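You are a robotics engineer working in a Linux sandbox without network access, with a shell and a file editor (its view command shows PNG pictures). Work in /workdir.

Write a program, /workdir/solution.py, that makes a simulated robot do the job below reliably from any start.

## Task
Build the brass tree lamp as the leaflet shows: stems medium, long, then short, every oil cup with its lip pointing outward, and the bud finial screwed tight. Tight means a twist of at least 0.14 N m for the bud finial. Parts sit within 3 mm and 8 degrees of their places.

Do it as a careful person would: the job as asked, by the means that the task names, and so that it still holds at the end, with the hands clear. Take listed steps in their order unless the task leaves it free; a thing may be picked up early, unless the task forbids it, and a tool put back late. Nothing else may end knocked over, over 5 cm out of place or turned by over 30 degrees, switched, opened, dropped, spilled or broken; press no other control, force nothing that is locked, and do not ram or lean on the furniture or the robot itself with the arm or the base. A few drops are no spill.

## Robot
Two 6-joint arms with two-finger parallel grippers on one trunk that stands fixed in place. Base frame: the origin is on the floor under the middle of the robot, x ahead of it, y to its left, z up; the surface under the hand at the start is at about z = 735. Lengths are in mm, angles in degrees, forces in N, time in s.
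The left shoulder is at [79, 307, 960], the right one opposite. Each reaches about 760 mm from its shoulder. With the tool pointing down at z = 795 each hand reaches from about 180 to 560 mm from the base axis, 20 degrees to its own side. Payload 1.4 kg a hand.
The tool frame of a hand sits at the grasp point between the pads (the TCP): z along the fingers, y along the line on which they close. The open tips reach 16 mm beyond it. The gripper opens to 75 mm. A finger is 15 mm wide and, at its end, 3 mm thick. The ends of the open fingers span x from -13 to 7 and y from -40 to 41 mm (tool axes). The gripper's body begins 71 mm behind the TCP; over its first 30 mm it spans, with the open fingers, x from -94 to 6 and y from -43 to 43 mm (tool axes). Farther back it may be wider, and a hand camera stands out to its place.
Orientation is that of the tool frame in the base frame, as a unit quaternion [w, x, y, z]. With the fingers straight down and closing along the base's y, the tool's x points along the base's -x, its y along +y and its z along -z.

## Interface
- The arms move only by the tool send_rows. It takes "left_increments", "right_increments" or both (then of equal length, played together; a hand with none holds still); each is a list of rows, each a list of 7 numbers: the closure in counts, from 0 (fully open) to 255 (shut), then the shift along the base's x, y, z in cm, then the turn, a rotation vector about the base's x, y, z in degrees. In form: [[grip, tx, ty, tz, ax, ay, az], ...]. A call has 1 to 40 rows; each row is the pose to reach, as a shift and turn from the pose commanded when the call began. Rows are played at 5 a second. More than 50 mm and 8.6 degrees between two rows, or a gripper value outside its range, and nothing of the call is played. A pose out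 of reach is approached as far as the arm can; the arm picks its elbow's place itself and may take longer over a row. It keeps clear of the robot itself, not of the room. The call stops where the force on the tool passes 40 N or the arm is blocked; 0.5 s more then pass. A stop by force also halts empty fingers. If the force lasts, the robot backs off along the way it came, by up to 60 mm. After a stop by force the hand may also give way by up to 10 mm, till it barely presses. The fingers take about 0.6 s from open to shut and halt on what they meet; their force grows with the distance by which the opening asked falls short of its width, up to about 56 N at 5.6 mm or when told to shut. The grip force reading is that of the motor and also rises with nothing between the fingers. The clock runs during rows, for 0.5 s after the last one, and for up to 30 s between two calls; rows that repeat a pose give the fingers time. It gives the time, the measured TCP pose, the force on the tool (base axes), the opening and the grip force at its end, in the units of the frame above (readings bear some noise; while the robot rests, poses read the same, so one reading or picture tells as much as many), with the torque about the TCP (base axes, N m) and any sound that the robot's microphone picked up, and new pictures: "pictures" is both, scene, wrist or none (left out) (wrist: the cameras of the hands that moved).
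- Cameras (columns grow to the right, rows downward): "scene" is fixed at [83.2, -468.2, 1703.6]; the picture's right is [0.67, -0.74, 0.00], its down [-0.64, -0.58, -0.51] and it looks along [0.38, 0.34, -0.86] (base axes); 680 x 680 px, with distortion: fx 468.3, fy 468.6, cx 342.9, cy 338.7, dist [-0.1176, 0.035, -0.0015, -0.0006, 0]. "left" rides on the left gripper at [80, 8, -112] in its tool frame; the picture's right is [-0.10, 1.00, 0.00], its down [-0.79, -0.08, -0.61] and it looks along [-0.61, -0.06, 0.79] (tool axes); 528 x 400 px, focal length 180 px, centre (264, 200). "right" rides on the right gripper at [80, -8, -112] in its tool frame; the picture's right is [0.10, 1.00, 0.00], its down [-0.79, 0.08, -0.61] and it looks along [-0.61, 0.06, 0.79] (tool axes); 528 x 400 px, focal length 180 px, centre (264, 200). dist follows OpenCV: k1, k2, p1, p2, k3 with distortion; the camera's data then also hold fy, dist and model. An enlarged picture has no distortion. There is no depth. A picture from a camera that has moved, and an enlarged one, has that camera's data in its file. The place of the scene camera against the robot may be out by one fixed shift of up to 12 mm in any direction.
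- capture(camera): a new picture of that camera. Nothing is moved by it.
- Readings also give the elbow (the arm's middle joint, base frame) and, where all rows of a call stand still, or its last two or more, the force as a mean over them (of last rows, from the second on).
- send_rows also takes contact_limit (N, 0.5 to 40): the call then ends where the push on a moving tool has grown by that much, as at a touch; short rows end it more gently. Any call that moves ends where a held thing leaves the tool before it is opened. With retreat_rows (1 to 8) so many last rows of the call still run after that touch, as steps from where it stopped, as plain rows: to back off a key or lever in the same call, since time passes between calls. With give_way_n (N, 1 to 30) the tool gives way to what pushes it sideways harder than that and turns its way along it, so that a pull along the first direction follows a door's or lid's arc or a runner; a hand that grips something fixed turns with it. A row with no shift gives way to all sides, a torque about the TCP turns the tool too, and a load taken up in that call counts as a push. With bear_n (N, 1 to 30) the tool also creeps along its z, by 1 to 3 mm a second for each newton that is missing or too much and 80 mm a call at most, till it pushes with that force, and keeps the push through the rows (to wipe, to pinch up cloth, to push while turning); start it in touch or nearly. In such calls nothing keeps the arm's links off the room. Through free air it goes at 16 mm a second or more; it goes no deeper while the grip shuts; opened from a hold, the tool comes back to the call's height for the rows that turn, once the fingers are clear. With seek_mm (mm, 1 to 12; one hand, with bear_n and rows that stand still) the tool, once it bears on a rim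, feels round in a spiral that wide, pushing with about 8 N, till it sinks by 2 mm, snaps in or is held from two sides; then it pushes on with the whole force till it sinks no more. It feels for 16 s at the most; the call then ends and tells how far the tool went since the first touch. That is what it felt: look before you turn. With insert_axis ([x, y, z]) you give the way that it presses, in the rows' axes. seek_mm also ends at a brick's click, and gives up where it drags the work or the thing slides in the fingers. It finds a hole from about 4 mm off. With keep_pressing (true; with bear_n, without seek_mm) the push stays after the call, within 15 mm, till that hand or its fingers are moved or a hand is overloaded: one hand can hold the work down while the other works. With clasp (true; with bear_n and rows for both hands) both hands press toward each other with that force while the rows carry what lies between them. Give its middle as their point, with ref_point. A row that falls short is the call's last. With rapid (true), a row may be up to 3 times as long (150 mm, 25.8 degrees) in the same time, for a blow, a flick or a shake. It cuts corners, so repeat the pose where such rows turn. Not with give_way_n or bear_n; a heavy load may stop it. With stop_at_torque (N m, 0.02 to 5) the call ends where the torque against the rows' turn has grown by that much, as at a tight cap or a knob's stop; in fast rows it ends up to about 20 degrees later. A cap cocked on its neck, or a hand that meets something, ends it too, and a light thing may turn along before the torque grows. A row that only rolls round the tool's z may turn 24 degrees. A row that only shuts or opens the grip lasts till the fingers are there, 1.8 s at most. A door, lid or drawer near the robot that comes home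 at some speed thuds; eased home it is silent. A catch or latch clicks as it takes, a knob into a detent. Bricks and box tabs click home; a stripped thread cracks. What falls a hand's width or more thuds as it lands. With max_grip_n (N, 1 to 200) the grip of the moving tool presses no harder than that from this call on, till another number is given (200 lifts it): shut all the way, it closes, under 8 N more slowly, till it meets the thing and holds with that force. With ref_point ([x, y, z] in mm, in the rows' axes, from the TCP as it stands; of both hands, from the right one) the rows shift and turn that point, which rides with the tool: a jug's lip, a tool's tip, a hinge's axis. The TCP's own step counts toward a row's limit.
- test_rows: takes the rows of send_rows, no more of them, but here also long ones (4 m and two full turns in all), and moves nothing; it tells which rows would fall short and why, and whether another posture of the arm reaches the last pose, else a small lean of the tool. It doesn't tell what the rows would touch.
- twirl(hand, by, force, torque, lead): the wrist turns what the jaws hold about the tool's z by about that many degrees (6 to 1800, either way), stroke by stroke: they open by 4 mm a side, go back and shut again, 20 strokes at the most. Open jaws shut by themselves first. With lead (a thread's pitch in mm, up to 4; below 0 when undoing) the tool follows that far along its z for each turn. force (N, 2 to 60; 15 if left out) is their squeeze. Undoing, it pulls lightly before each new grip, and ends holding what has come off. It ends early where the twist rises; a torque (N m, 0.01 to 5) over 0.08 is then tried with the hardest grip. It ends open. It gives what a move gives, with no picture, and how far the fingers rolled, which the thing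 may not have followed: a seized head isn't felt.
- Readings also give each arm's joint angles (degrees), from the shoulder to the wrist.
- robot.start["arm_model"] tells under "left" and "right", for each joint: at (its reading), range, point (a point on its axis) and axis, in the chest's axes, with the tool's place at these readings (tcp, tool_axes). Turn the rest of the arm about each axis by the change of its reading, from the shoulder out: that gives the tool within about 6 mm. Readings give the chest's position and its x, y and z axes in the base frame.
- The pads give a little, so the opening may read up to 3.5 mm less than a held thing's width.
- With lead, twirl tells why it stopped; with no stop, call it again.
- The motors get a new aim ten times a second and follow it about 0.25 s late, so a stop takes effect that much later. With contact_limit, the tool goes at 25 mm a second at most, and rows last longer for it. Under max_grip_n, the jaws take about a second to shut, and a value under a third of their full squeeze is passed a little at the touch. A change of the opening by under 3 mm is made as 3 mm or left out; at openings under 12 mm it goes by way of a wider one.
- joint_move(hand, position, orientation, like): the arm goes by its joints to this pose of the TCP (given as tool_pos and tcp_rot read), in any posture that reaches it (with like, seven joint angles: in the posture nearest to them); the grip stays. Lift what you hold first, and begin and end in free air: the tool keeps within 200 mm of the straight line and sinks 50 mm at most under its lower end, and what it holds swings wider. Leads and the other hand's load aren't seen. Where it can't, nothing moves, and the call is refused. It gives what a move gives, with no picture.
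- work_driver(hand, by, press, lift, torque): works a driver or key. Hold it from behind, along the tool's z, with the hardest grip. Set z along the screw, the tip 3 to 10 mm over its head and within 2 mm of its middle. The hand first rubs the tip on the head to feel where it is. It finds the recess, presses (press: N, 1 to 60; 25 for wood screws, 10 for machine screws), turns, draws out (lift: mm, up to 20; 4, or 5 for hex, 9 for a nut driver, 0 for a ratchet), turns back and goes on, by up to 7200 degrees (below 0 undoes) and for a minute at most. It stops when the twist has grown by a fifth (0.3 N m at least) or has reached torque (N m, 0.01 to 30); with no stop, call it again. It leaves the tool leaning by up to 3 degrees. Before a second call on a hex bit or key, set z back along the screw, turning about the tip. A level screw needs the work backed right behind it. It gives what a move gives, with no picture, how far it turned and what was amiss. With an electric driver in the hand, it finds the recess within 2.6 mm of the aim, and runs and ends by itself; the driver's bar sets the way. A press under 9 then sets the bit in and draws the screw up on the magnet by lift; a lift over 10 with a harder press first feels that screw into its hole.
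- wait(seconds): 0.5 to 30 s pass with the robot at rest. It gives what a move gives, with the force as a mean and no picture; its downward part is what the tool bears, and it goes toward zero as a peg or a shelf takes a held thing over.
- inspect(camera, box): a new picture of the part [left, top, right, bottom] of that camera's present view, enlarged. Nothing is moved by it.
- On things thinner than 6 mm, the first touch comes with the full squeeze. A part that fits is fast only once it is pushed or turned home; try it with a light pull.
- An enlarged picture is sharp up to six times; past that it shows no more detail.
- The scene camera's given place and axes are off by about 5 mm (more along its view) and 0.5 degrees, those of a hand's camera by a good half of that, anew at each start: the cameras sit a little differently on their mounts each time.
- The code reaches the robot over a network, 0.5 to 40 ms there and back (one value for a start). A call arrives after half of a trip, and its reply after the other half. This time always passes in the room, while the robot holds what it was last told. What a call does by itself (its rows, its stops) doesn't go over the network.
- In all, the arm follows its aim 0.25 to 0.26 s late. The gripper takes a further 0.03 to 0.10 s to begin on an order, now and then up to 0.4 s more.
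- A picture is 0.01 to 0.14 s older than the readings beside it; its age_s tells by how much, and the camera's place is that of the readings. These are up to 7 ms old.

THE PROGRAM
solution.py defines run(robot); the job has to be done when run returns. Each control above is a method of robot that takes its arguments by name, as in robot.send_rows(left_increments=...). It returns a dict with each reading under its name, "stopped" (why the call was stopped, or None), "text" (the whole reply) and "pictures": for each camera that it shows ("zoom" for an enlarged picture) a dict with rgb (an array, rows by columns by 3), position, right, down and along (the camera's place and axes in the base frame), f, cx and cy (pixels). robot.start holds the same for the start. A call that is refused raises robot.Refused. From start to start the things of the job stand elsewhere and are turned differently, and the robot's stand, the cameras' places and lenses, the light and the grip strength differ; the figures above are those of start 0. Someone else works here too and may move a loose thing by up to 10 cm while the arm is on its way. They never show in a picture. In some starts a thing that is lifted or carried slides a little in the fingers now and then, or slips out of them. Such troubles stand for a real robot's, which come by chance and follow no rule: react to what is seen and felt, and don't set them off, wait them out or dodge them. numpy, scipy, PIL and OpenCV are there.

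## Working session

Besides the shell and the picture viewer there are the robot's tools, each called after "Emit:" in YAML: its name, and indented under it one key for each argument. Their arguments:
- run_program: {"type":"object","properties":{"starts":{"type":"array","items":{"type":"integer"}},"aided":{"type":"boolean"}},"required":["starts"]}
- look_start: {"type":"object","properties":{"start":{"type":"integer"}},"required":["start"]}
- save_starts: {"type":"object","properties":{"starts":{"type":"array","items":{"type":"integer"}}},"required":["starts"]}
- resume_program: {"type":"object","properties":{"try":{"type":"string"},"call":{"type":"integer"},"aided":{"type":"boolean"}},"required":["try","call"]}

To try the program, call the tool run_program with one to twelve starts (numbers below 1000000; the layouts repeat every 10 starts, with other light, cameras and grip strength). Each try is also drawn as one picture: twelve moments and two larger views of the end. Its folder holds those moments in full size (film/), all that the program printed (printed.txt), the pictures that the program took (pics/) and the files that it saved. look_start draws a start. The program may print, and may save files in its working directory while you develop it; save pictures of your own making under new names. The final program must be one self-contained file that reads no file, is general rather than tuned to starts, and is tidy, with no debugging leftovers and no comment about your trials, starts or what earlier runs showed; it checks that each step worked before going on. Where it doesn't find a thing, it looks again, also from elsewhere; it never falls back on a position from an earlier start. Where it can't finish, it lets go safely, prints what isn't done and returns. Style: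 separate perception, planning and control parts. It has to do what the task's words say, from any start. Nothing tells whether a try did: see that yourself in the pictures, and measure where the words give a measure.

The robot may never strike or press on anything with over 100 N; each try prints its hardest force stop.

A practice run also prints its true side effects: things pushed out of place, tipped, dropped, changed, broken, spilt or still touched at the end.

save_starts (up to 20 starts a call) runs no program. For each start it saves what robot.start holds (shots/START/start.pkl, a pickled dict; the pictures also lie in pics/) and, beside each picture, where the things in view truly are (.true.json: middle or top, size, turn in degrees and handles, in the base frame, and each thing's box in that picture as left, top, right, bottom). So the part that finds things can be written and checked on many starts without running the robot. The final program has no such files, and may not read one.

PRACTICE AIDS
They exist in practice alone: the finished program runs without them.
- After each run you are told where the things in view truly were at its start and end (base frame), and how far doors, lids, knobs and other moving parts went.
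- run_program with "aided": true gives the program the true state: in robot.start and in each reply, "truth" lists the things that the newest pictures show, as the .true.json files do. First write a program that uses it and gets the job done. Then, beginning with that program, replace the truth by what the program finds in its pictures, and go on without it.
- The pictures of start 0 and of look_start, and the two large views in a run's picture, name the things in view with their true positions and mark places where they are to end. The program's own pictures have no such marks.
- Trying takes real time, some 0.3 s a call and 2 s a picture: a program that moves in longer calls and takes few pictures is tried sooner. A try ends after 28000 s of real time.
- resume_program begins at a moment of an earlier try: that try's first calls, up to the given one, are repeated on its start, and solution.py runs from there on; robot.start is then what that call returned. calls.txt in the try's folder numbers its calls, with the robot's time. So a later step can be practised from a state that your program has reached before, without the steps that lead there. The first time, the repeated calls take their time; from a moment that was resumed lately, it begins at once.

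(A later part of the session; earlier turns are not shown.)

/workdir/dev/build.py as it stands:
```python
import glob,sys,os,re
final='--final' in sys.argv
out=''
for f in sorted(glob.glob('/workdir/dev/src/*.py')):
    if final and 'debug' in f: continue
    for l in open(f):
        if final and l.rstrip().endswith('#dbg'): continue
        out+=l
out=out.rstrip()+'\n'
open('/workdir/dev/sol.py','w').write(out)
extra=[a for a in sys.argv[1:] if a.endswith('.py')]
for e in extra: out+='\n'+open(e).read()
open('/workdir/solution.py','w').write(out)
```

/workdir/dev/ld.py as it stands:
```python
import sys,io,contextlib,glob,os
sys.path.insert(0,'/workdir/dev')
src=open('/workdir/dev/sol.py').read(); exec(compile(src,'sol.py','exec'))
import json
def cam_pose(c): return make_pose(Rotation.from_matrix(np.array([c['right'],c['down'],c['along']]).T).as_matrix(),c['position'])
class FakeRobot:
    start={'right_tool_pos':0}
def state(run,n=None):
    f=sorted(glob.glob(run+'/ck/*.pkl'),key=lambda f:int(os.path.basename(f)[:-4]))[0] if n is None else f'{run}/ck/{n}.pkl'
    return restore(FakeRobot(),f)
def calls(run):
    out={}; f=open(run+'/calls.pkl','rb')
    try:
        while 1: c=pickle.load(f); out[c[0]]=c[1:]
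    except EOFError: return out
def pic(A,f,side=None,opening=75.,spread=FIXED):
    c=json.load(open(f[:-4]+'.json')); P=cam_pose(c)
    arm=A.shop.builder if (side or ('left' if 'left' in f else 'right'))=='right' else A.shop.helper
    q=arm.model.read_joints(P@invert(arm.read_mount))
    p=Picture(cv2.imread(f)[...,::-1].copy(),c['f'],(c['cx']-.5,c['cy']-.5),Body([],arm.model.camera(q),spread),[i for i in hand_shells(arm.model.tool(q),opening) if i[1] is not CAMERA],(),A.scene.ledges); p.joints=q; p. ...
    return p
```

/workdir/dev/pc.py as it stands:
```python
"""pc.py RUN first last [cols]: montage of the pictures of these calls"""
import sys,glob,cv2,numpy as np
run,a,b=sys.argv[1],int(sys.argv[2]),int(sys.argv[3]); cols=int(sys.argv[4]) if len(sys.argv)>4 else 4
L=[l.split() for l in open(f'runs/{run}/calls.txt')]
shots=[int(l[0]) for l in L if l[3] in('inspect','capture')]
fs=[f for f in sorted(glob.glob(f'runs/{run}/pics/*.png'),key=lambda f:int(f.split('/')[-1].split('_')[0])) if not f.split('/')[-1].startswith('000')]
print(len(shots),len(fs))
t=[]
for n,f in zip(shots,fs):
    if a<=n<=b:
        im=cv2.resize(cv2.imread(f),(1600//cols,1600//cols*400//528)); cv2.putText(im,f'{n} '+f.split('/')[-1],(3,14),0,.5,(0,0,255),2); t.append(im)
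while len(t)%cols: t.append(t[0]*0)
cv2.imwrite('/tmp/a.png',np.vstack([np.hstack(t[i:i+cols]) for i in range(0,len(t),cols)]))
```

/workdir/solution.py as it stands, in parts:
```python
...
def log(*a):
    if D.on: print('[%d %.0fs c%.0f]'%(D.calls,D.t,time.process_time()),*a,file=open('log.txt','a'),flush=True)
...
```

```bash
cd /workdir && grep -rn "def cases" -A12 dev/*.py | head -30; cat dev/ev5.py | head -12; ls runs/018_start30 runs/024_start80 2>&1 | head -30
```

```text
dev/ev.py:11:def cases(run,name):
dev/ev.py-12-    R=Replay('/workdir/runs/'+run)
dev/ev.py-13-    for f in sorted(glob.glob(f'/workdir/cases/{run}/{name}_*.pkl'),key=lambda f:int(re.findall(r'_(\d+)\.pkl',f)[0])): yield (R,)+load_case(f,R)
dev/ev.py-14-def truth_of(R,kind,near,n=None):
dev/ev.py-15-    T=[t for t in R.start['truth'] if NAMES.get(t['name']) is kind]
dev/ev.py-16-    return min(T,key=lambda t:norm(np.array(t['centre'])-near),default=None)
dev/ev.py-17-CENTRE={CUP:[5.7,0,13]}
dev/ev.py-18-if __name__=='__main__':
dev/ev.py-19-    flt=sys.argv[1]; E=[]; exec(os.environ.get('X',''),sys.modules['ld'].__dict__)
dev/ev.py-20-    for run in sys.argv[2:]:
dev/ev.py-21-        prev=None; last=-99
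dev/ev.py-22-        for R,n,F,a,k in cases(run,'sight'):
dev/ev.py-23-            b=F.builder
"""ev5.py kind runs: errors of sees() against truth (X=code to patch)"""
from ev import *
import ld
def true_frame(F,R):
    T=getattr(R,'board',None)
    if T is None:
        T=R.board=next((t for c in R.C.values() for t in c[3]['truth'] if t['name']=='lamp work board'))
    return shift(*T['centre'][:2],747)@turn('z',T['yaw']+90)@invert(F.scene.work_board.pose)
if __name__=='__main__':
  flt=sys.argv[1]; exec(os.environ.get('X',''),sys.modules['ld'].__dict__); E=[]
  old=ld.measured; got=[]
  ld.measured=lambda *a,**k:(got.append(old(*a,**k)),got[-1])[1]
runs/018_start30:
calls.pkl
calls.txt
ck
dbg
film
film.png
log.txt
moves.txt
pics
printed.txt
solution.py

runs/024_start80:
calls.pkl
calls.txt
ck
dbg
film
film.png
log.txt
moves.txt
pics
printed.txt
solution.py
```

```bash
cd /workdir && ls cases; R=$(ls cases | tail -8 | tr '\n' ' '); cd dev; (timeout 550 python3 ev7.py cup $R > /tmp/new.txt 2>&1 &); X="exec(open('/workdir/dev/final_v2.py').read().split('def align_side_view')[1].split('def best_turn')[0].join(['def align_side_view','']))" timeout 550 python3 ev7.py cup $R > /tmp/old.txt 2>&1; sleep 15; echo OLD; tail -8 /tmp/old.txt; echo NEW; tail -8 /tmp/new.txt
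```

```text
018_start30
018_start31
018_start33
018_start34
018_start36
018_start38
019_start42
019_start43
019_start47
019_start48
019_start49
022_start53
022_start59
022_start62
022_start64
022_start66
022_start67
OLD
59 mean [ 0.11 -0.25 -0.18  0.11 -0.12 -0.42  0.05 82.05] 
sd [0.27 0.36 0.96 0.59 0.63 0.31 0.98 4.49] 
yaw err pct [0.4  0.59 0.86 1.1  1.49]
NEW
59 mean [ 0.13 -0.26 -0.18  0.13 -0.12 -0.44  0.05 81.76] 
sd [0.33 0.38 0.96 0.62 0.64 0.37 0.99 4.49] 
yaw err pct [0.41 0.59 0.88 1.11 1.5 ]
```

```bash
cd /workdir && python3 dev/build.py --final && cp solution.py dev/final_v3.py && diff dev/final_v2.py solution.py; grep -c "dbg\|log(" solution.py
```

```text
711c711,714
<     """Shifts the camera of a second picture, and the part along the first one's line of sight, till both bodies fit."""
---
>     """Shifts the camera of a second picture, and the part along the first one's line of sight, till both bodies fit.
> 
>     A cup stays where it is: its wide rim tells its distance, and from the side the fingers hide most of it.
>     """
713c716
<     depths, ray = np.linspace(-1, 1, 17) * (4 if part.kind is CUP else 8), part.middle - first_eye.pose[:3, 3]
---
>     depths, ray = np.zeros(1) if part.kind is CUP else np.arange(-8.0, 9.0), part.middle - first_eye.pose[:3, 3]
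1091a1095,1100
>     @property
>     def easel(self):
>         """The solid round the place where the leaflet stands."""
>         return Convex(apply(self.work_board.pose, np.vstack([box((x, 300), (330, 770), [z])
>                                                              for x, z in ((116, -15), (215, 290))])))
> 
1115,1116c1124
<             leaflet = np.vstack([box((116, 300), (330, 770), [-15]), box((215, 300), (330, 770), [290])])
<             pieces += [apply(self.work_board.pose, piece) for piece in (behind, leaflet)] + [self.basket.corners]
---
>             pieces += [apply(self.work_board.pose, behind), self.easel.corners, self.basket.corners]
1303,1304c1311,1312
< def free_spots(scene, obstacles, kind, arms, margin):
<     """Places, well apart, with level room for a part; those handy for all the arms come first."""
---
> def free_spots(scene, obstacles, kind, arms, margin, slack=0.0):
>     """Places, well apart, with level room for a part, less the slack; those handy for all the arms come first."""
1307c1315,1316
<     room = (cdist(spots[:, :2], obstacles.centres[:, :2]) - obstacles.radii / 2).min(1) - kind.radius
---
>     room = (cdist(spots[:, :2], obstacles.centres[:, :2]) - obstacles.radii / 2).min(1)
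>     room = np.minimum(room, scene.easel.distance(spots) + 7) - kind.radius
1314c1323
<         if room[index] > 15 and level and all(norm(spot - other) > 70 for other in chosen):
---
>         if room[index] > 15 - slack and level and all(norm(spot - other) > 70 for other in chosen):
1332c1341
<     """Stops at which the part stands, as (pose, {arm: table of costs})."""
---
>     """Stops at which the part stands, as (pose, {arm: table of costs}). A crown's arms may reach between things."""
1334c1343,1344
<     spots = list(itertools.islice(free_spots(scene, obstacles, kind, arms, 20), 12))
---
>     around = Obstacles([scene.easel], obstacles.clusters)
>     spots = list(itertools.islice(free_spots(scene, obstacles, kind, arms, 20, kind.reach / 4), 12))
1337,1338c1347,1349
<         for row in range(len(AROUND) // kind.folds if kind.folds else 1):
<             yield shift(spot) @ turn("z", AROUND[row]), {arm: merged(np.roll(tables[arm], -row, 0)) for arm in arms}
---
>         poses = shift(spot) @ turn("z", AROUND[:len(AROUND) // kind.folds if kind.folds else 1])
>         for row in np.flatnonzero(around.clearance([(poses, kind.shell)]) > (12 if kind.reach else 5)):
>             yield poses[row], {arm: merged(np.roll(tables[arm], -row, 0)) for arm in arms}
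3
```

Emit:
run_program:
  starts: [151,158,152,157,155,150]
  aided: false

```text
start 151: the program ran to its end; ended at 1100 s after 772 calls; force stops 0; side effects: none; picture: runs/031_start151/film.png
truly, at the start (base frame, mm): medium lamp stem middle [626.0, -260.0, 757.0], turned 176.0 degrees; four-armed crown middle [499.0, 242.0, 759.0], turned -90.0 degrees; brass oil cup middle [396.0, 462.0, 760.0], turned 60.0 degrees; brass oil cup middle [467.0, 468.0, 760.0], turned 100.0 degrees; brass oil cup middle [541.0, 463.0, 760.0], turned 110.0 degrees; brass oil cup middle [378.0, 207.0, 760.0], turned 30.0 degrees; long lamp stem middle [516.0, -315.0, 777.0], turned 2.0 degrees; three-armed crown middle [405.0, -378.0, 759.0], turned -77.0 degrees; brass oil cup middle [381.0, 315.0, 760.0], turned 158.0 degrees; brass oil cup middle [378.0, 381.0, 760.0], turned 0.0 degrees; brass oil cup middle [542.0, 374.0, 760.0], turned -30.0 degrees; short lamp stem middle [558.0, -461.0, 751.0], turned -176.0 degrees; bud finial middle [588.0, -143.0, 760.0], turned -126.0 degrees; lamp foot middle [478.0, -160.0, 863.0], turned -90.0 degrees; lamp work board middle [488.0, -230.0, 747.0], turned -90.0 degrees; lamp parts board middle [467.0, 332.0, 741.0], turned -90.0 degrees
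truly, at the end (base frame, mm): medium lamp stem middle [476.0, -160.0, 809.0], turned 158.0 degrees; four-armed crown middle [477.0, -160.0, 843.0], turned 180.0 degrees; brass oil cup middle [538.0, -161.0, 932.0], turned -1.0 degrees; brass oil cup middle [446.0, -106.0, 932.0], turned 119.0 degrees; brass oil cup middle [445.0, -214.0, 932.0], turned -121.0 degrees; brass oil cup middle [538.0, -99.0, 848.0], turned 45.0 degrees; long lamp stem middle [476.0, -160.0, 885.0], turned -47.0 degrees; three-armed crown middle [470.0, -148.0, 927.0], turned 29.0 degrees; brass oil cup middle [417.0, -100.0, 848.0], turned 134.0 degrees; brass oil cup middle [537.0, -220.0, 848.0], turned -47.0 degrees; brass oil cup middle [417.0, -221.0, 848.0], turned -136.0 degrees; short lamp stem middle [477.0, -160.0, 953.0], turned 89.0 degrees; bud finial middle [477.0, -160.0, 993.0], turned 97.0 degrees; lamp parts board middle [467.0, 332.0, 741.0], turned -90.0 degrees; leaflet middle [662.0, 307.0, 882.0], turned -90.0 degrees; lamp work board middle [488.0, -230.0, 747.0], turned -90.0 degrees
Setback in setting a cup on the three-armed crown: the oil cup slipped out of the fingers
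The lamp is built and the finial is tight.

start 158: the program ran to its end; ended at 1184 s after 803 calls; force stops 0; side effects: none; picture: runs/031_start158/film.png
truly, at the start (base frame, mm): medium lamp stem middle [646.0, -233.0, 753.0], turned 91.0 degrees; four-armed crown middle [516.0, 241.0, 759.0], turned -87.0 degrees; brass oil cup middle [401.0, 456.0, 760.0], turned 63.0 degrees; brass oil cup middle [472.0, 465.0, 760.0], turned 103.0 degrees; brass oil cup middle [546.0, 463.0, 760.0], turned 113.0 degrees; brass oil cup middle [380.0, 192.0, 760.0], turned 157.0 degrees; long lamp stem middle [482.0, -424.0, 777.0], turned 86.0 degrees; three-armed crown middle [451.0, -323.0, 759.0], turned -180.0 degrees; brass oil cup middle [380.0, 330.0, 760.0], turned 51.0 degrees; brass oil cup middle [475.0, 374.0, 760.0], turned -107.0 degrees; brass oil cup middle [552.0, 375.0, 760.0], turned -27.0 degrees; short lamp stem middle [573.0, -390.0, 761.0], turned -90.0 degrees; bud finial middle [654.0, -175.0, 748.0], turned -111.0 degrees; washing basket middle [420.0, 655.0, 780.0], turned 0.0 degrees; green school t-shirt middle [423.0, 661.0, 769.0], its own corners (two of the hem, then the upper outer ends) [[436.0, 628.0, 745.0], [440.0, 654.0, 740.0], [508.0, 719.0, 740.0], [321.0, 634.0, 740.0]], the middle of its top edge [405.0, 705.0, 741.0], 22% lying open; lamp parts board middle [480.0, 329.0, 741.0], turned -87.0 degrees
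truly, at the end (base frame, mm): medium lamp stem middle [476.0, -162.0, 809.0], turned 30.0 degrees; four-armed crown middle [476.0, -162.0, 843.0], turned -90.0 degrees; brass oil cup middle [538.0, -164.0, 932.0], turned -3.0 degrees; brass oil cup middle [449.0, -106.0, 932.0], turned 117.0 degrees; brass oil cup middle [443.0, -214.0, 932.0], turned -123.0 degrees; brass oil cup middle [536.0, -101.0, 848.0], turned 45.0 degrees; long lamp stem middle [476.0, -162.0, 885.0], turned 113.0 degrees; three-armed crown middle [469.0, -173.0, 927.0], turned 147.0 degrees; brass oil cup middle [537.0, -221.0, 848.0], turned -47.0 degrees; brass oil cup middle [415.0, -224.0, 848.0], turned -134.0 degrees; brass oil cup middle [416.0, -103.0, 848.0], turned 135.0 degrees; short lamp stem middle [476.0, -162.0, 953.0], turned -75.0 degrees; bud finial middle [477.0, -162.0, 993.0], turned 55.0 degrees; lamp parts board middle [480.0, 329.0, 741.0], turned -87.0 degrees; leaflet middle [668.0, 320.0, 882.0], turned -90.0 degrees; lamp work board middle [488.0, -230.0, 747.0], turned -90.0 degrees
Setback in fitting the four-armed crown: the four-armed crown needs another grasp
Setback in setting a cup on the four-armed crown: the oil cup is not under the hand
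The lamp is built and the finial is tight.

start 152: the program ran to its end; ended at 964 s after 706 calls; force stops 0; side effects: none; picture: runs/031_start152/film.png
truly, at the start (base frame, mm): medium lamp stem middle [627.0, -308.0, 757.0], turned -52.0 degrees; four-armed crown middle [520.0, 90.0, 759.0], turned -90.0 degrees; brass oil cup middle [356.0, 339.0, 747.0], turned 55.0 degrees; brass oil cup middle [445.0, 304.0, 760.0], turned 176.0 degrees; brass oil cup middle [561.0, 310.0, 760.0], turned 110.0 degrees; brass oil cup middle [390.0, 46.0, 760.0], turned -81.0 degrees; long lamp stem middle [493.0, -492.0, 777.0], turned -43.0 degrees; three-armed crown middle [369.0, -536.0, 759.0], turned 159.0 degrees; brass oil cup middle [414.0, 219.0, 760.0], turned -80.0 degrees; brass oil cup middle [486.0, 225.0, 760.0], turned -110.0 degrees; brass oil cup middle [563.0, 222.0, 760.0], turned -30.0 degrees; short lamp stem middle [641.0, -552.0, 751.0], turned -99.0 degrees; bud finial middle [668.0, -220.0, 748.0], turned -67.0 degrees; green school t-shirt middle [423.0, 511.0, 769.0], its own corners (two of the hem, then the upper outer ends) [[436.0, 478.0, 745.0], [440.0, 504.0, 740.0], [508.0, 569.0, 740.0], [321.0, 484.0, 740.0]], the middle of its top edge [405.0, 555.0, 741.0], 22% lying open; washing basket middle [420.0, 505.0, 780.0], turned 0.0 degrees; lamp foot middle [478.0, -310.0, 863.0], turned -90.0 degrees
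truly, at the end (base frame, mm): medium lamp stem middle [477.0, -310.0, 809.0], turned -76.0 degrees; four-armed crown middle [477.0, -310.0, 843.0], turned -178.0 degrees; brass oil cup middle [302.0, 20.0, 747.0], turned 21.0 degrees; brass oil cup middle [534.0, -248.0, 848.0], turned 47.0 degrees; brass oil cup middle [447.0, -364.0, 932.0], turned -118.0 degrees; brass oil cup middle [539.0, -369.0, 848.0], turned -44.0 degrees; long lamp stem middle [477.0, -310.0, 885.0], turned -87.0 degrees; three-armed crown middle [471.0, -322.0, 927.0], turned 152.0 degrees; brass oil cup middle [419.0, -374.0, 848.0], turned -133.0 degrees; brass oil cup middle [539.0, -309.0, 932.0], turned 3.0 degrees; brass oil cup middle [415.0, -253.0, 848.0], turned 136.0 degrees; short lamp stem middle [641.0, -552.0, 751.0], turned -99.0 degrees; bud finial middle [403.0, -110.0, 748.0], turned 32.0 degrees; green school t-shirt middle [423.0, 511.0, 769.0], its own corners (two of the hem, then the upper outer ends) [[436.0, 478.0, 745.0], [440.0, 504.0, 740.0], [508.0, 569.0, 740.0], [321.0, 484.0, 740.0]], the middle of its top edge [405.0, 555.0, 741.0], 22% lying open; washing basket middle [420.0, 505.0, 780.0], turned 0.0 degrees; lamp foot middle [478.0, -310.0, 863.0], turned -90.0 degrees
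Setback in fitting the medium stem: the medium stem slipped out of the fingers
Setback in fitting the medium stem: the medium stem is not under the hand
Setback in setting a cup on the four-armed crown: the oil cup slipped out of the fingers
Setback in setting a cup on the four-armed crown: the oil cup did not stay in its place
Setback in setting a cup on the four-armed crown: the oil cup slipped out of the fingers
Setback in setting a cup on the three-armed crown: the oil cup is not where it was
Setback in setting a cup on the three-armed crown: the oil cup is not where it was
Setback in setting a cup on the three-armed crown: a pose is out of reach
Setback in setting a cup on the three-armed crown: a pose is out of reach
Setback in setting a cup on the three-armed crown: a pose is out of reach
Setback in setting a cup on the three-armed crown: a pose is out of reach
Setback in setting a cup on the three-armed crown: a pose is out of reach
Setback in setting a cup on the three-armed crown: a pose is out of reach
Setback in setting a cup on the three-armed crown: a pose is out of reach
Setback in setting a cup on the three-armed crown: a pose is out of reach
Setback in setting a cup on the three-armed crown: a pose is out of reach
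Setback in setting a cup on the three-armed crown: a pose is out of reach
Setback in setting a cup on the three-armed crown: a pose is out of reach
Setback in setting a cup on the three-armed crown: a pose is out of reach
Setback in setting a cup on the three-armed crown: a pose is out of reach
Setback in setting a cup on the three-armed crown: a pose is out of reach
Setback in setting a cup on the three-armed crown: a pose is out of reach
Setback in setting a cup on the three-armed crown: a pose is out of reach
Setback in setting a cup on the three-armed crown: a pose is out of reach
Setback in setting a cup on the three-armed crown: a pose is out of reach
Setback in setting a cup on the three-armed crown: a pose is out of reach
Setback in letting go: a pose is out of reach
Setback in letting go: a pose is out of reach
Not done: setting a cup on the three-armed crown; fitting the short stem; fitting the bud finial; tightening the finial

start 157: the program ran to its end; ended at 1155 s after 789 calls; force stops 0; side effects: none; picture: runs/031_start157/film.png
truly, at the start (base frame, mm): medium lamp stem middle [642.0, -250.0, 753.0], turned -125.0 degrees; four-armed crown middle [520.0, 140.0, 759.0], turned -90.0 degrees; brass oil cup middle [416.0, 360.0, 760.0], turned 60.0 degrees; brass oil cup middle [487.0, 366.0, 760.0], turned 100.0 degrees; brass oil cup middle [561.0, 360.0, 760.0], turned 110.0 degrees; brass oil cup middle [398.0, 84.0, 760.0], turned -155.0 degrees; long lamp stem middle [573.0, -425.0, 777.0], turned -90.0 degrees; three-armed crown middle [442.0, -451.0, 759.0], turned -23.0 degrees; brass oil cup middle [349.0, 273.0, 747.0], turned -128.0 degrees; brass oil cup middle [486.0, 275.0, 760.0], turned -110.0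 degrees; brass oil cup middle [563.0, 259.0, 760.0], turned -180.0 degrees; short lamp stem middle [342.0, -344.0, 751.0], turned 97.0 degrees; bud finial middle [616.0, -358.0, 752.0], turned 2.0 degrees; lamp foot middle [478.0, -260.0, 863.0], turned -90.0 degrees; lamp work board middle [488.0, -330.0, 747.0], turned -90.0 degrees; green school t-shirt middle [423.0, 561.0, 769.0], its own corners (two of the hem, then the upper outer ends) [[436.0, 528.0, 745.0], [440.0, 554.0, 740.0], [508.0, 619.0, 740.0], [321.0, 534.0, 740.0]], the middle of its top edge [405.0, 605.0, 741.0], 22% lying open
truly, at the end (base frame, mm): medium lamp stem middle [478.0, -260.0, 809.0], turned -162.0 degrees; four-armed crown middle [478.0, -260.0, 843.0], turned -179.0 degrees; brass oil cup middle [539.0, -259.0, 932.0], turned 1.0 degrees; brass oil cup middle [419.0, -322.0, 848.0], turned -134.0 degrees; brass oil cup middle [448.0, -314.0, 932.0], turned -119.0 degrees; brass oil cup middle [539.0, -320.0, 848.0], turned -46.0 degrees; long lamp stem middle [478.0, -260.0, 885.0], turned -64.0 degrees; three-armed crown middle [471.0, -248.0, 927.0], turned 31.0 degrees; brass oil cup middle [447.0, -207.0, 932.0], turned 120.0 degrees; brass oil cup middle [417.0, -202.0, 848.0], turned 136.0 degrees; brass oil cup middle [539.0, -198.0, 848.0], turned 45.0 degrees; short lamp stem middle [478.0, -261.0, 953.0], turned -12.0 degrees; bud finial middle [479.0, -260.0, 993.0], turned 23.0 degrees; green school t-shirt middle [423.0, 561.0, 769.0], its own corners (two of the hem, then the upper outer ends) [[436.0, 528.0, 745.0], [440.0, 554.0, 740.0], [508.0, 619.0, 740.0], [321.0, 534.0, 740.0]], the middle of its top edge [405.0, 605.0, 741.0], 22% lying open; washing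 basket middle [420.0, 555.0, 780.0], turned 0.0 degrees; lamp foot middle [479.0, -260.0, 863.0], turned -90.0 degrees
The lamp is built and the finial is tight.

start 155: the program ran to its end; ended at 1202 s after 812 calls; force stops 0; side effects: none; picture: runs/031_start155/film.png
truly, at the start (base frame, mm): medium lamp stem middle [624.0, -253.0, 757.0], turned 11.0 degrees; four-armed crown middle [520.0, 190.0, 759.0], turned -90.0 degrees; brass oil cup middle [416.0, 410.0, 760.0], turned 60.0 degrees; brass oil cup middle [487.0, 416.0, 760.0], turned 100.0 degrees; brass oil cup middle [561.0, 410.0, 760.0], turned 110.0 degrees; brass oil cup middle [385.0, 154.0, 760.0], turned 43.0 degrees; long lamp stem middle [343.0, -342.0, 750.0], turned -89.0 degrees; three-armed crown middle [482.0, -438.0, 759.0], turned 121.0 degrees; brass oil cup middle [352.0, 319.0, 747.0], turned -95.0 degrees; brass oil cup middle [459.0, 307.0, 760.0], turned 160.0 degrees; brass oil cup middle [563.0, 322.0, 760.0], turned -30.0 degrees; short lamp stem middle [640.0, -457.0, 751.0], turned -78.0 degrees; bud finial middle [586.0, -154.0, 760.0], turned 170.0 degrees; lamp foot middle [478.0, -210.0, 863.0], turned -90.0 degrees; lamp work board middle [488.0, -280.0, 747.0], turned -90.0 degrees; green school t-shirt middle [423.0, 611.0, 769.0], its own corners (two of the hem, then the upper outer ends) [[436.0, 578.0, 745.0], [440.0, 604.0, 740.0], [508.0, 669.0, 740.0], [321.0, 584.0, 740.0]], the middle of its top edge [405.0, 655.0, 741.0], 22% lying open
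truly, at the end (base frame, mm): medium lamp stem middle [478.0, -210.0, 809.0], turned -34.0 degrees; four-armed crown middle [479.0, -210.0, 843.0], turned -89.0 degrees; brass oil cup middle [540.0, -210.0, 932.0], turned 0.0 degrees; brass oil cup middle [419.0, -272.0, 848.0], turned -134.0 degrees; brass oil cup middle [448.0, -264.0, 932.0], turned -120.0 degrees; brass oil cup middle [538.0, -149.0, 848.0], turned 45.0 degrees; long lamp stem middle [478.0, -210.0, 885.0], turned -99.0 degrees; three-armed crown middle [471.0, -222.0, 927.0], turned 150.0 degrees; brass oil cup middle [447.0, -156.0, 932.0], turned 119.0 degrees; brass oil cup middle [540.0, -270.0, 848.0], turned -46.0 degrees; brass oil cup middle [418.0, -151.0, 848.0], turned 135.0 degrees; short lamp stem middle [478.0, -211.0, 953.0], turned 170.0 degrees; bud finial middle [479.0, -210.0, 993.0], turned -46.0 degrees; lamp parts board middle [488.0, 280.0, 741.0], turned -90.0 degrees; green school t-shirt middle [423.0, 611.0, 769.0], its own corners (two of the hem, then the upper outer ends) [[436.0, 578.0, 745.0], [440.0, 604.0, 740.0], [508.0, 669.0, 740.0], [321.0, 584.0, 740.0]], the middle of its top edge [405.0, 655.0, 741.0], 22% lying open; washing basket middle [420.0, 605.0, 780.0], turned 0.0 degrees
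Setback in fitting the four-armed crown: the four-armed crown needs another grasp
Setback in fitting the four-armed crown: the four-armed crown and its place are not to be seen
The lamp is built and the finial is tight.

start 150: the program ran to its end; ended at 1172 s after 770 calls; force stops 0; side effects: none; picture: runs/031_start150/film.png
truly, at the start (base frame, mm): medium lamp stem middle [669.0, -376.0, 757.0], turned -153.0 degrees; four-armed crown middle [520.0, 140.0, 759.0], turned -90.0 degrees; brass oil cup middle [391.0, 344.0, 760.0], turned 2.0 degrees; brass oil cup middle [487.0, 366.0, 760.0], turned 100.0 degrees; brass oil cup middle [561.0, 360.0, 760.0], turned 110.0 degrees; brass oil cup middle [390.0, 212.0, 760.0], turned 175.0 degrees; long lamp stem middle [637.0, -515.0, 750.0], turned 88.0 degrees; three-armed crown middle [428.0, -476.0, 759.0], turned -12.0 degrees; brass oil cup middle [360.0, 303.0, 751.0], turned 46.0 degrees; brass oil cup middle [486.0, 275.0, 760.0], turned -110.0 degrees; brass oil cup middle [563.0, 272.0, 760.0], turned -30.0 degrees; short lamp stem middle [551.0, -473.0, 761.0], turned -163.0 degrees; bud finial middle [672.0, -294.0, 748.0], turned -57.0 degrees; lamp foot middle [478.0, -260.0, 863.0], turned -90.0 degrees; green school t-shirt middle [423.0, 561.0, 769.0], its own corners (two of the hem, then the upper outer ends) [[436.0, 528.0, 745.0], [440.0, 554.0, 740.0], [508.0, 619.0, 740.0], [321.0, 534.0, 740.0]], the middle of its top edge [405.0, 605.0, 741.0], 22% lying open; washing basket middle [420.0, 555.0, 780.0], turned 0.0 degrees
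truly, at the end (base frame, mm): medium lamp stem middle [477.0, -260.0, 809.0], turned -128.0 degrees; four-armed crown middle [476.0, -259.0, 843.0], turned -179.0 degrees; brass oil cup middle [537.0, -259.0, 932.0], turned 0.0 degrees; brass oil cup middle [416.0, -320.0, 848.0], turned -135.0 degrees; brass oil cup middle [446.0, -206.0, 932.0], turned 119.0 degrees; brass oil cup middle [535.0, -198.0, 848.0], turned 44.0 degrees; long lamp stem middle [476.0, -259.0, 885.0], turned -85.0 degrees; three-armed crown middle [469.0, -247.0, 927.0], turned 30.0 degrees; brass oil cup middle [444.0, -314.0, 932.0], turned -120.0 degrees; brass oil cup middle [414.0, -200.0, 848.0], turned 135.0 degrees; brass oil cup middle [538.0, -319.0, 848.0], turned -45.0 degrees; short lamp stem middle [476.0, -259.0, 953.0], turned -141.0 degrees; bud finial middle [477.0, -259.0, 993.0], turned -64.0 degrees; green school t-shirt middle [423.0, 561.0, 769.0], its own corners (two of the hem, then the upper outer ends) [[436.0, 528.0, 745.0], [440.0, 554.0, 740.0], [508.0, 619.0, 740.0], [321.0, 534.0, 740.0]], the middle of its top edge [405.0, 605.0, 741.0], 22% lying open; washing basket middle [420.0, 555.0, 780.0], turned 0.0 degrees; lamp parts board middle [488.0, 230.0, 741.0], turned -90.0 degrees
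The lamp is built and the finial is tight.
```

```bash
cd /workdir; tail -62 runs/031_start152/calls.txt | awk '{printf "%s:%s:%s ",$1,$2,substr($4,1,4)}'; echo; python3 dev/pc.py 031_start152 650 706; grep -n "out of reach" solution.py; sed -n 1618,1718p solution.py
```

```text
645:879.2:insp 646:880.3:send 647:880.3:insp 648:880.4:insp 649:881.5:send 650:883.1:send 651:884.0:send 652:885.2:send 653:886.7:send 654:886.7:insp 655:886.9:insp 656:892.8:send 657:892.8:capt 658:892.9:insp 659:895.8:send 660:895.8:capt 661:895.9:insp 662:898.5:send 663:898.5:capt 664:898.6:insp 665:903.5:send 666:903.5:capt 667:903.6:insp 668:905.6:send 669:905.6:capt 670:905.7:insp 671:914.1:send 672:914.1:capt 673:914.2:insp 674:916.9:send 675:917.0:capt 676:917.0:insp 677:919.8:send 678:919.9:capt 679:919.9:insp 680:924.7:send 681:924.7:capt 682:924.8:insp 683:926.8:send 684:926.8:capt 685:926.9:insp 686:937.3:send 687:937.3:capt 688:937.4:insp 689:938.9:send 690:938.9:insp 691:939.9:send 692:942.3:send 693:944.1:send 694:946.0:send 695:946.0:insp 696:949.1:send 697:949.1:capt 698:950.5:send 699:951.6:send 700:951.7:insp 701:953.2:send 702:954.5:send 703:955.5:send 704:956.6:send 705:959.9:send 706:964.0:send 
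312 312
331:    """Elbow-up joints for tool poses in the shoulder's frame; NaN where out of reach."""
388:        """Degrees left to the nearest joint limit, negative out of reach. A stretched arm bends its wrist less."""
1633:            stopped = self.reply["stopped"] or ("out of reach" if "out of reach" in self.reply["text"] else None)
1662:            raise Setback("a pose is out of reach")
        """The torque against a clockwise turn: the mean of the rough measures that motors and soft wrist give."""
        return (self.reading("moment")[2] + WRIST_STIFFNESS * self.lag[2]) / 2

    def play(self, rows_of_joints, **options):
        """Sends one row for each posture; gives why the robot stopped early, or None."""
        poses = self.model.read_pose(np.asarray(rows_of_joints))
        for first in range(0, len(poses), 40):
            batch = poses[first:first + 40]
            twists = twist_between(self.commanded, batch)
            rows = np.c_[np.full(len(twists), self.closure), twists[:, 3:] / 10, twists[:, :3]]
            try:
                self.reply = self.robot.send_rows(**{f"{self.side}_increments": rows.tolist()}, pictures="none",
                                                  max_grip_n=self.squeeze, **options)
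            except self.robot.Refused as refusal:
                raise Setback(f"the robot refused a move: {refusal}") from refusal
            stopped = self.reply["stopped"] or ("out of reach" if "out of reach" in self.reply["text"] else None)
            self.commanded = self.read_pose if stopped else batch[-1]
            if self.held and (self.opening < 10 or "left the tool" in (stopped or "")):
                kind, self.held = self.held, None
                raise Setback(f"the {kind.name} slipped out of the fingers")
            if stopped:
                return stopped
        return None

    def trust_reading(self):
        """In free air, empty and with no joint at its end, a lag means that the arm aims elsewhere than reckoned."""
        size = max(norm(self.lag[3:]) / 2.8, norm(self.lag[:3]) / 0.9)
        if not self.held and size > 1 and self.model.leeway(self.aim) > 8:
            self.commanded = nudge(self.commanded, min(0.8, 1.6 / size) * self.lag)

    def follow(self, path, speed=170.0, **options):
        """Moves along a path of joints at that speed (mm/s), easing in and out."""
        dense = np.vstack([np.linspace(a, b, int(np.abs(a - b).max()) + 2) for a, b in zip(path, path[1:])])
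        poses = self.model.read_pose(dense)
        steps = twist_between(poses[:-1], poses[1:])
        turns = np.maximum(norm(steps[:, :3]), np.abs(np.diff(dense, axis=0)).max(1) * 0.8)
        effort = np.r_[0, np.cumsum(np.maximum(norm(steps[:, 3:]) * ROWS_PER_SECOND / speed, turns / 7.8) + 1e-9)]
        count = int(effort[-1]) + 2
        pace = np.minimum(np.minimum(np.arange(count) + 0.5, np.arange(count)[::-1] + 0.5), 1.0)
        marks = np.cumsum(pace) / pace.sum() * effort[-1]
        return self.play(np.stack([np.interp(marks, effort, column) for column in dense.T], 1), **options)

    def _move_through(self, path, speed, **options):
        if self.model.leeway(path).min() < min(self.model.leeway(path[0]), 0) - 0.5:
            raise Setback("a pose is out of reach")
        return self.follow(path, speed, **options)

    def aim_at(self, tool, speed, **options):
        """Moves the aim of the tool to a pose in a straight line."""
        return self._move_through(straight_path(self.model, self.model.tool(self.aim), tool), speed, **options)

    def slide(self, tool, speed=90.0, **options):
        """Moves the tool to a pose in a straight line; the arm's droop under a load is made up for."""
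        droop = twist_between(self.model.tool(self.aim), self.tool) if self.held else np.zeros(6)
        return self.aim_at(nudge(tool, -droop), speed, **options)

    def shift_aim(self, twist, speed):
        return self.aim_at(nudge(self.model.tool(self.aim), twist), speed)

    def push(self, way, speed):
        """Moves the aim along a way; gives how far the tool came along it."""
        start = self.tool
        self.shift_aim(np.r_[0, 0, 0, way], speed)
        return (self.tool - start)[:3, 3] @ way / norm(way)

    def swing(self, point, angle, sink=0.0, **options):
        """Turns the aim about the upright line through the point, and lowers it on the way."""
        shares = np.linspace(0, 1, int(abs(angle) / 3) + 2)
        tools = shift(0.0, 0.0, -sink * shares) @ turn_about(point, angle * shares) @ self.model.tool(self.aim)
        return self._move_through(self.model.joints_for(tools), 90.0, **options)

    def relax(self):
        """Hands the load over to what it rests on, so that the hand will not spring up when it opens."""
        self.aim_at(self.tool, 25.0)
        if norm(self.lag[3:]) > 2:
            self.aim_at(self.tool, 25.0)

    def set_opening(self, opening):
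        """The fingers go to this opening during the next move."""
        self.closure = float(np.clip(255 * (1 - opening / MAX_OPENING), 0, 255))

    def open(self, opening):
        self.set_opening(opening)
        self.held = None
        self.play([self.aim] * 2)

    def shut(self, squeeze):
        self.closure, self.squeeze = 255.0, squeeze
        self.play([self.aim] * 3)

    def shoot(self, window=None):
        """A picture of the whole view or of a window in it, as (rgb, focal length, centre, joints)."""
        if window is None:
            shot = self.robot.capture(camera=self.side)["pictures"][self.side]
        else:
            shot = self.robot.inspect(camera=self.side, box=[int(edge) for edge in window])["pictures"]["zoom"]
        joints = self.model.read_joints(camera_pose(shot) @ invert(self.read_mount))
        return np.asarray(shot["rgb"]), shot["f"], (shot["cx"] - 0.5, shot["cy"] - 0.5), joints


# ======================================================================================
```

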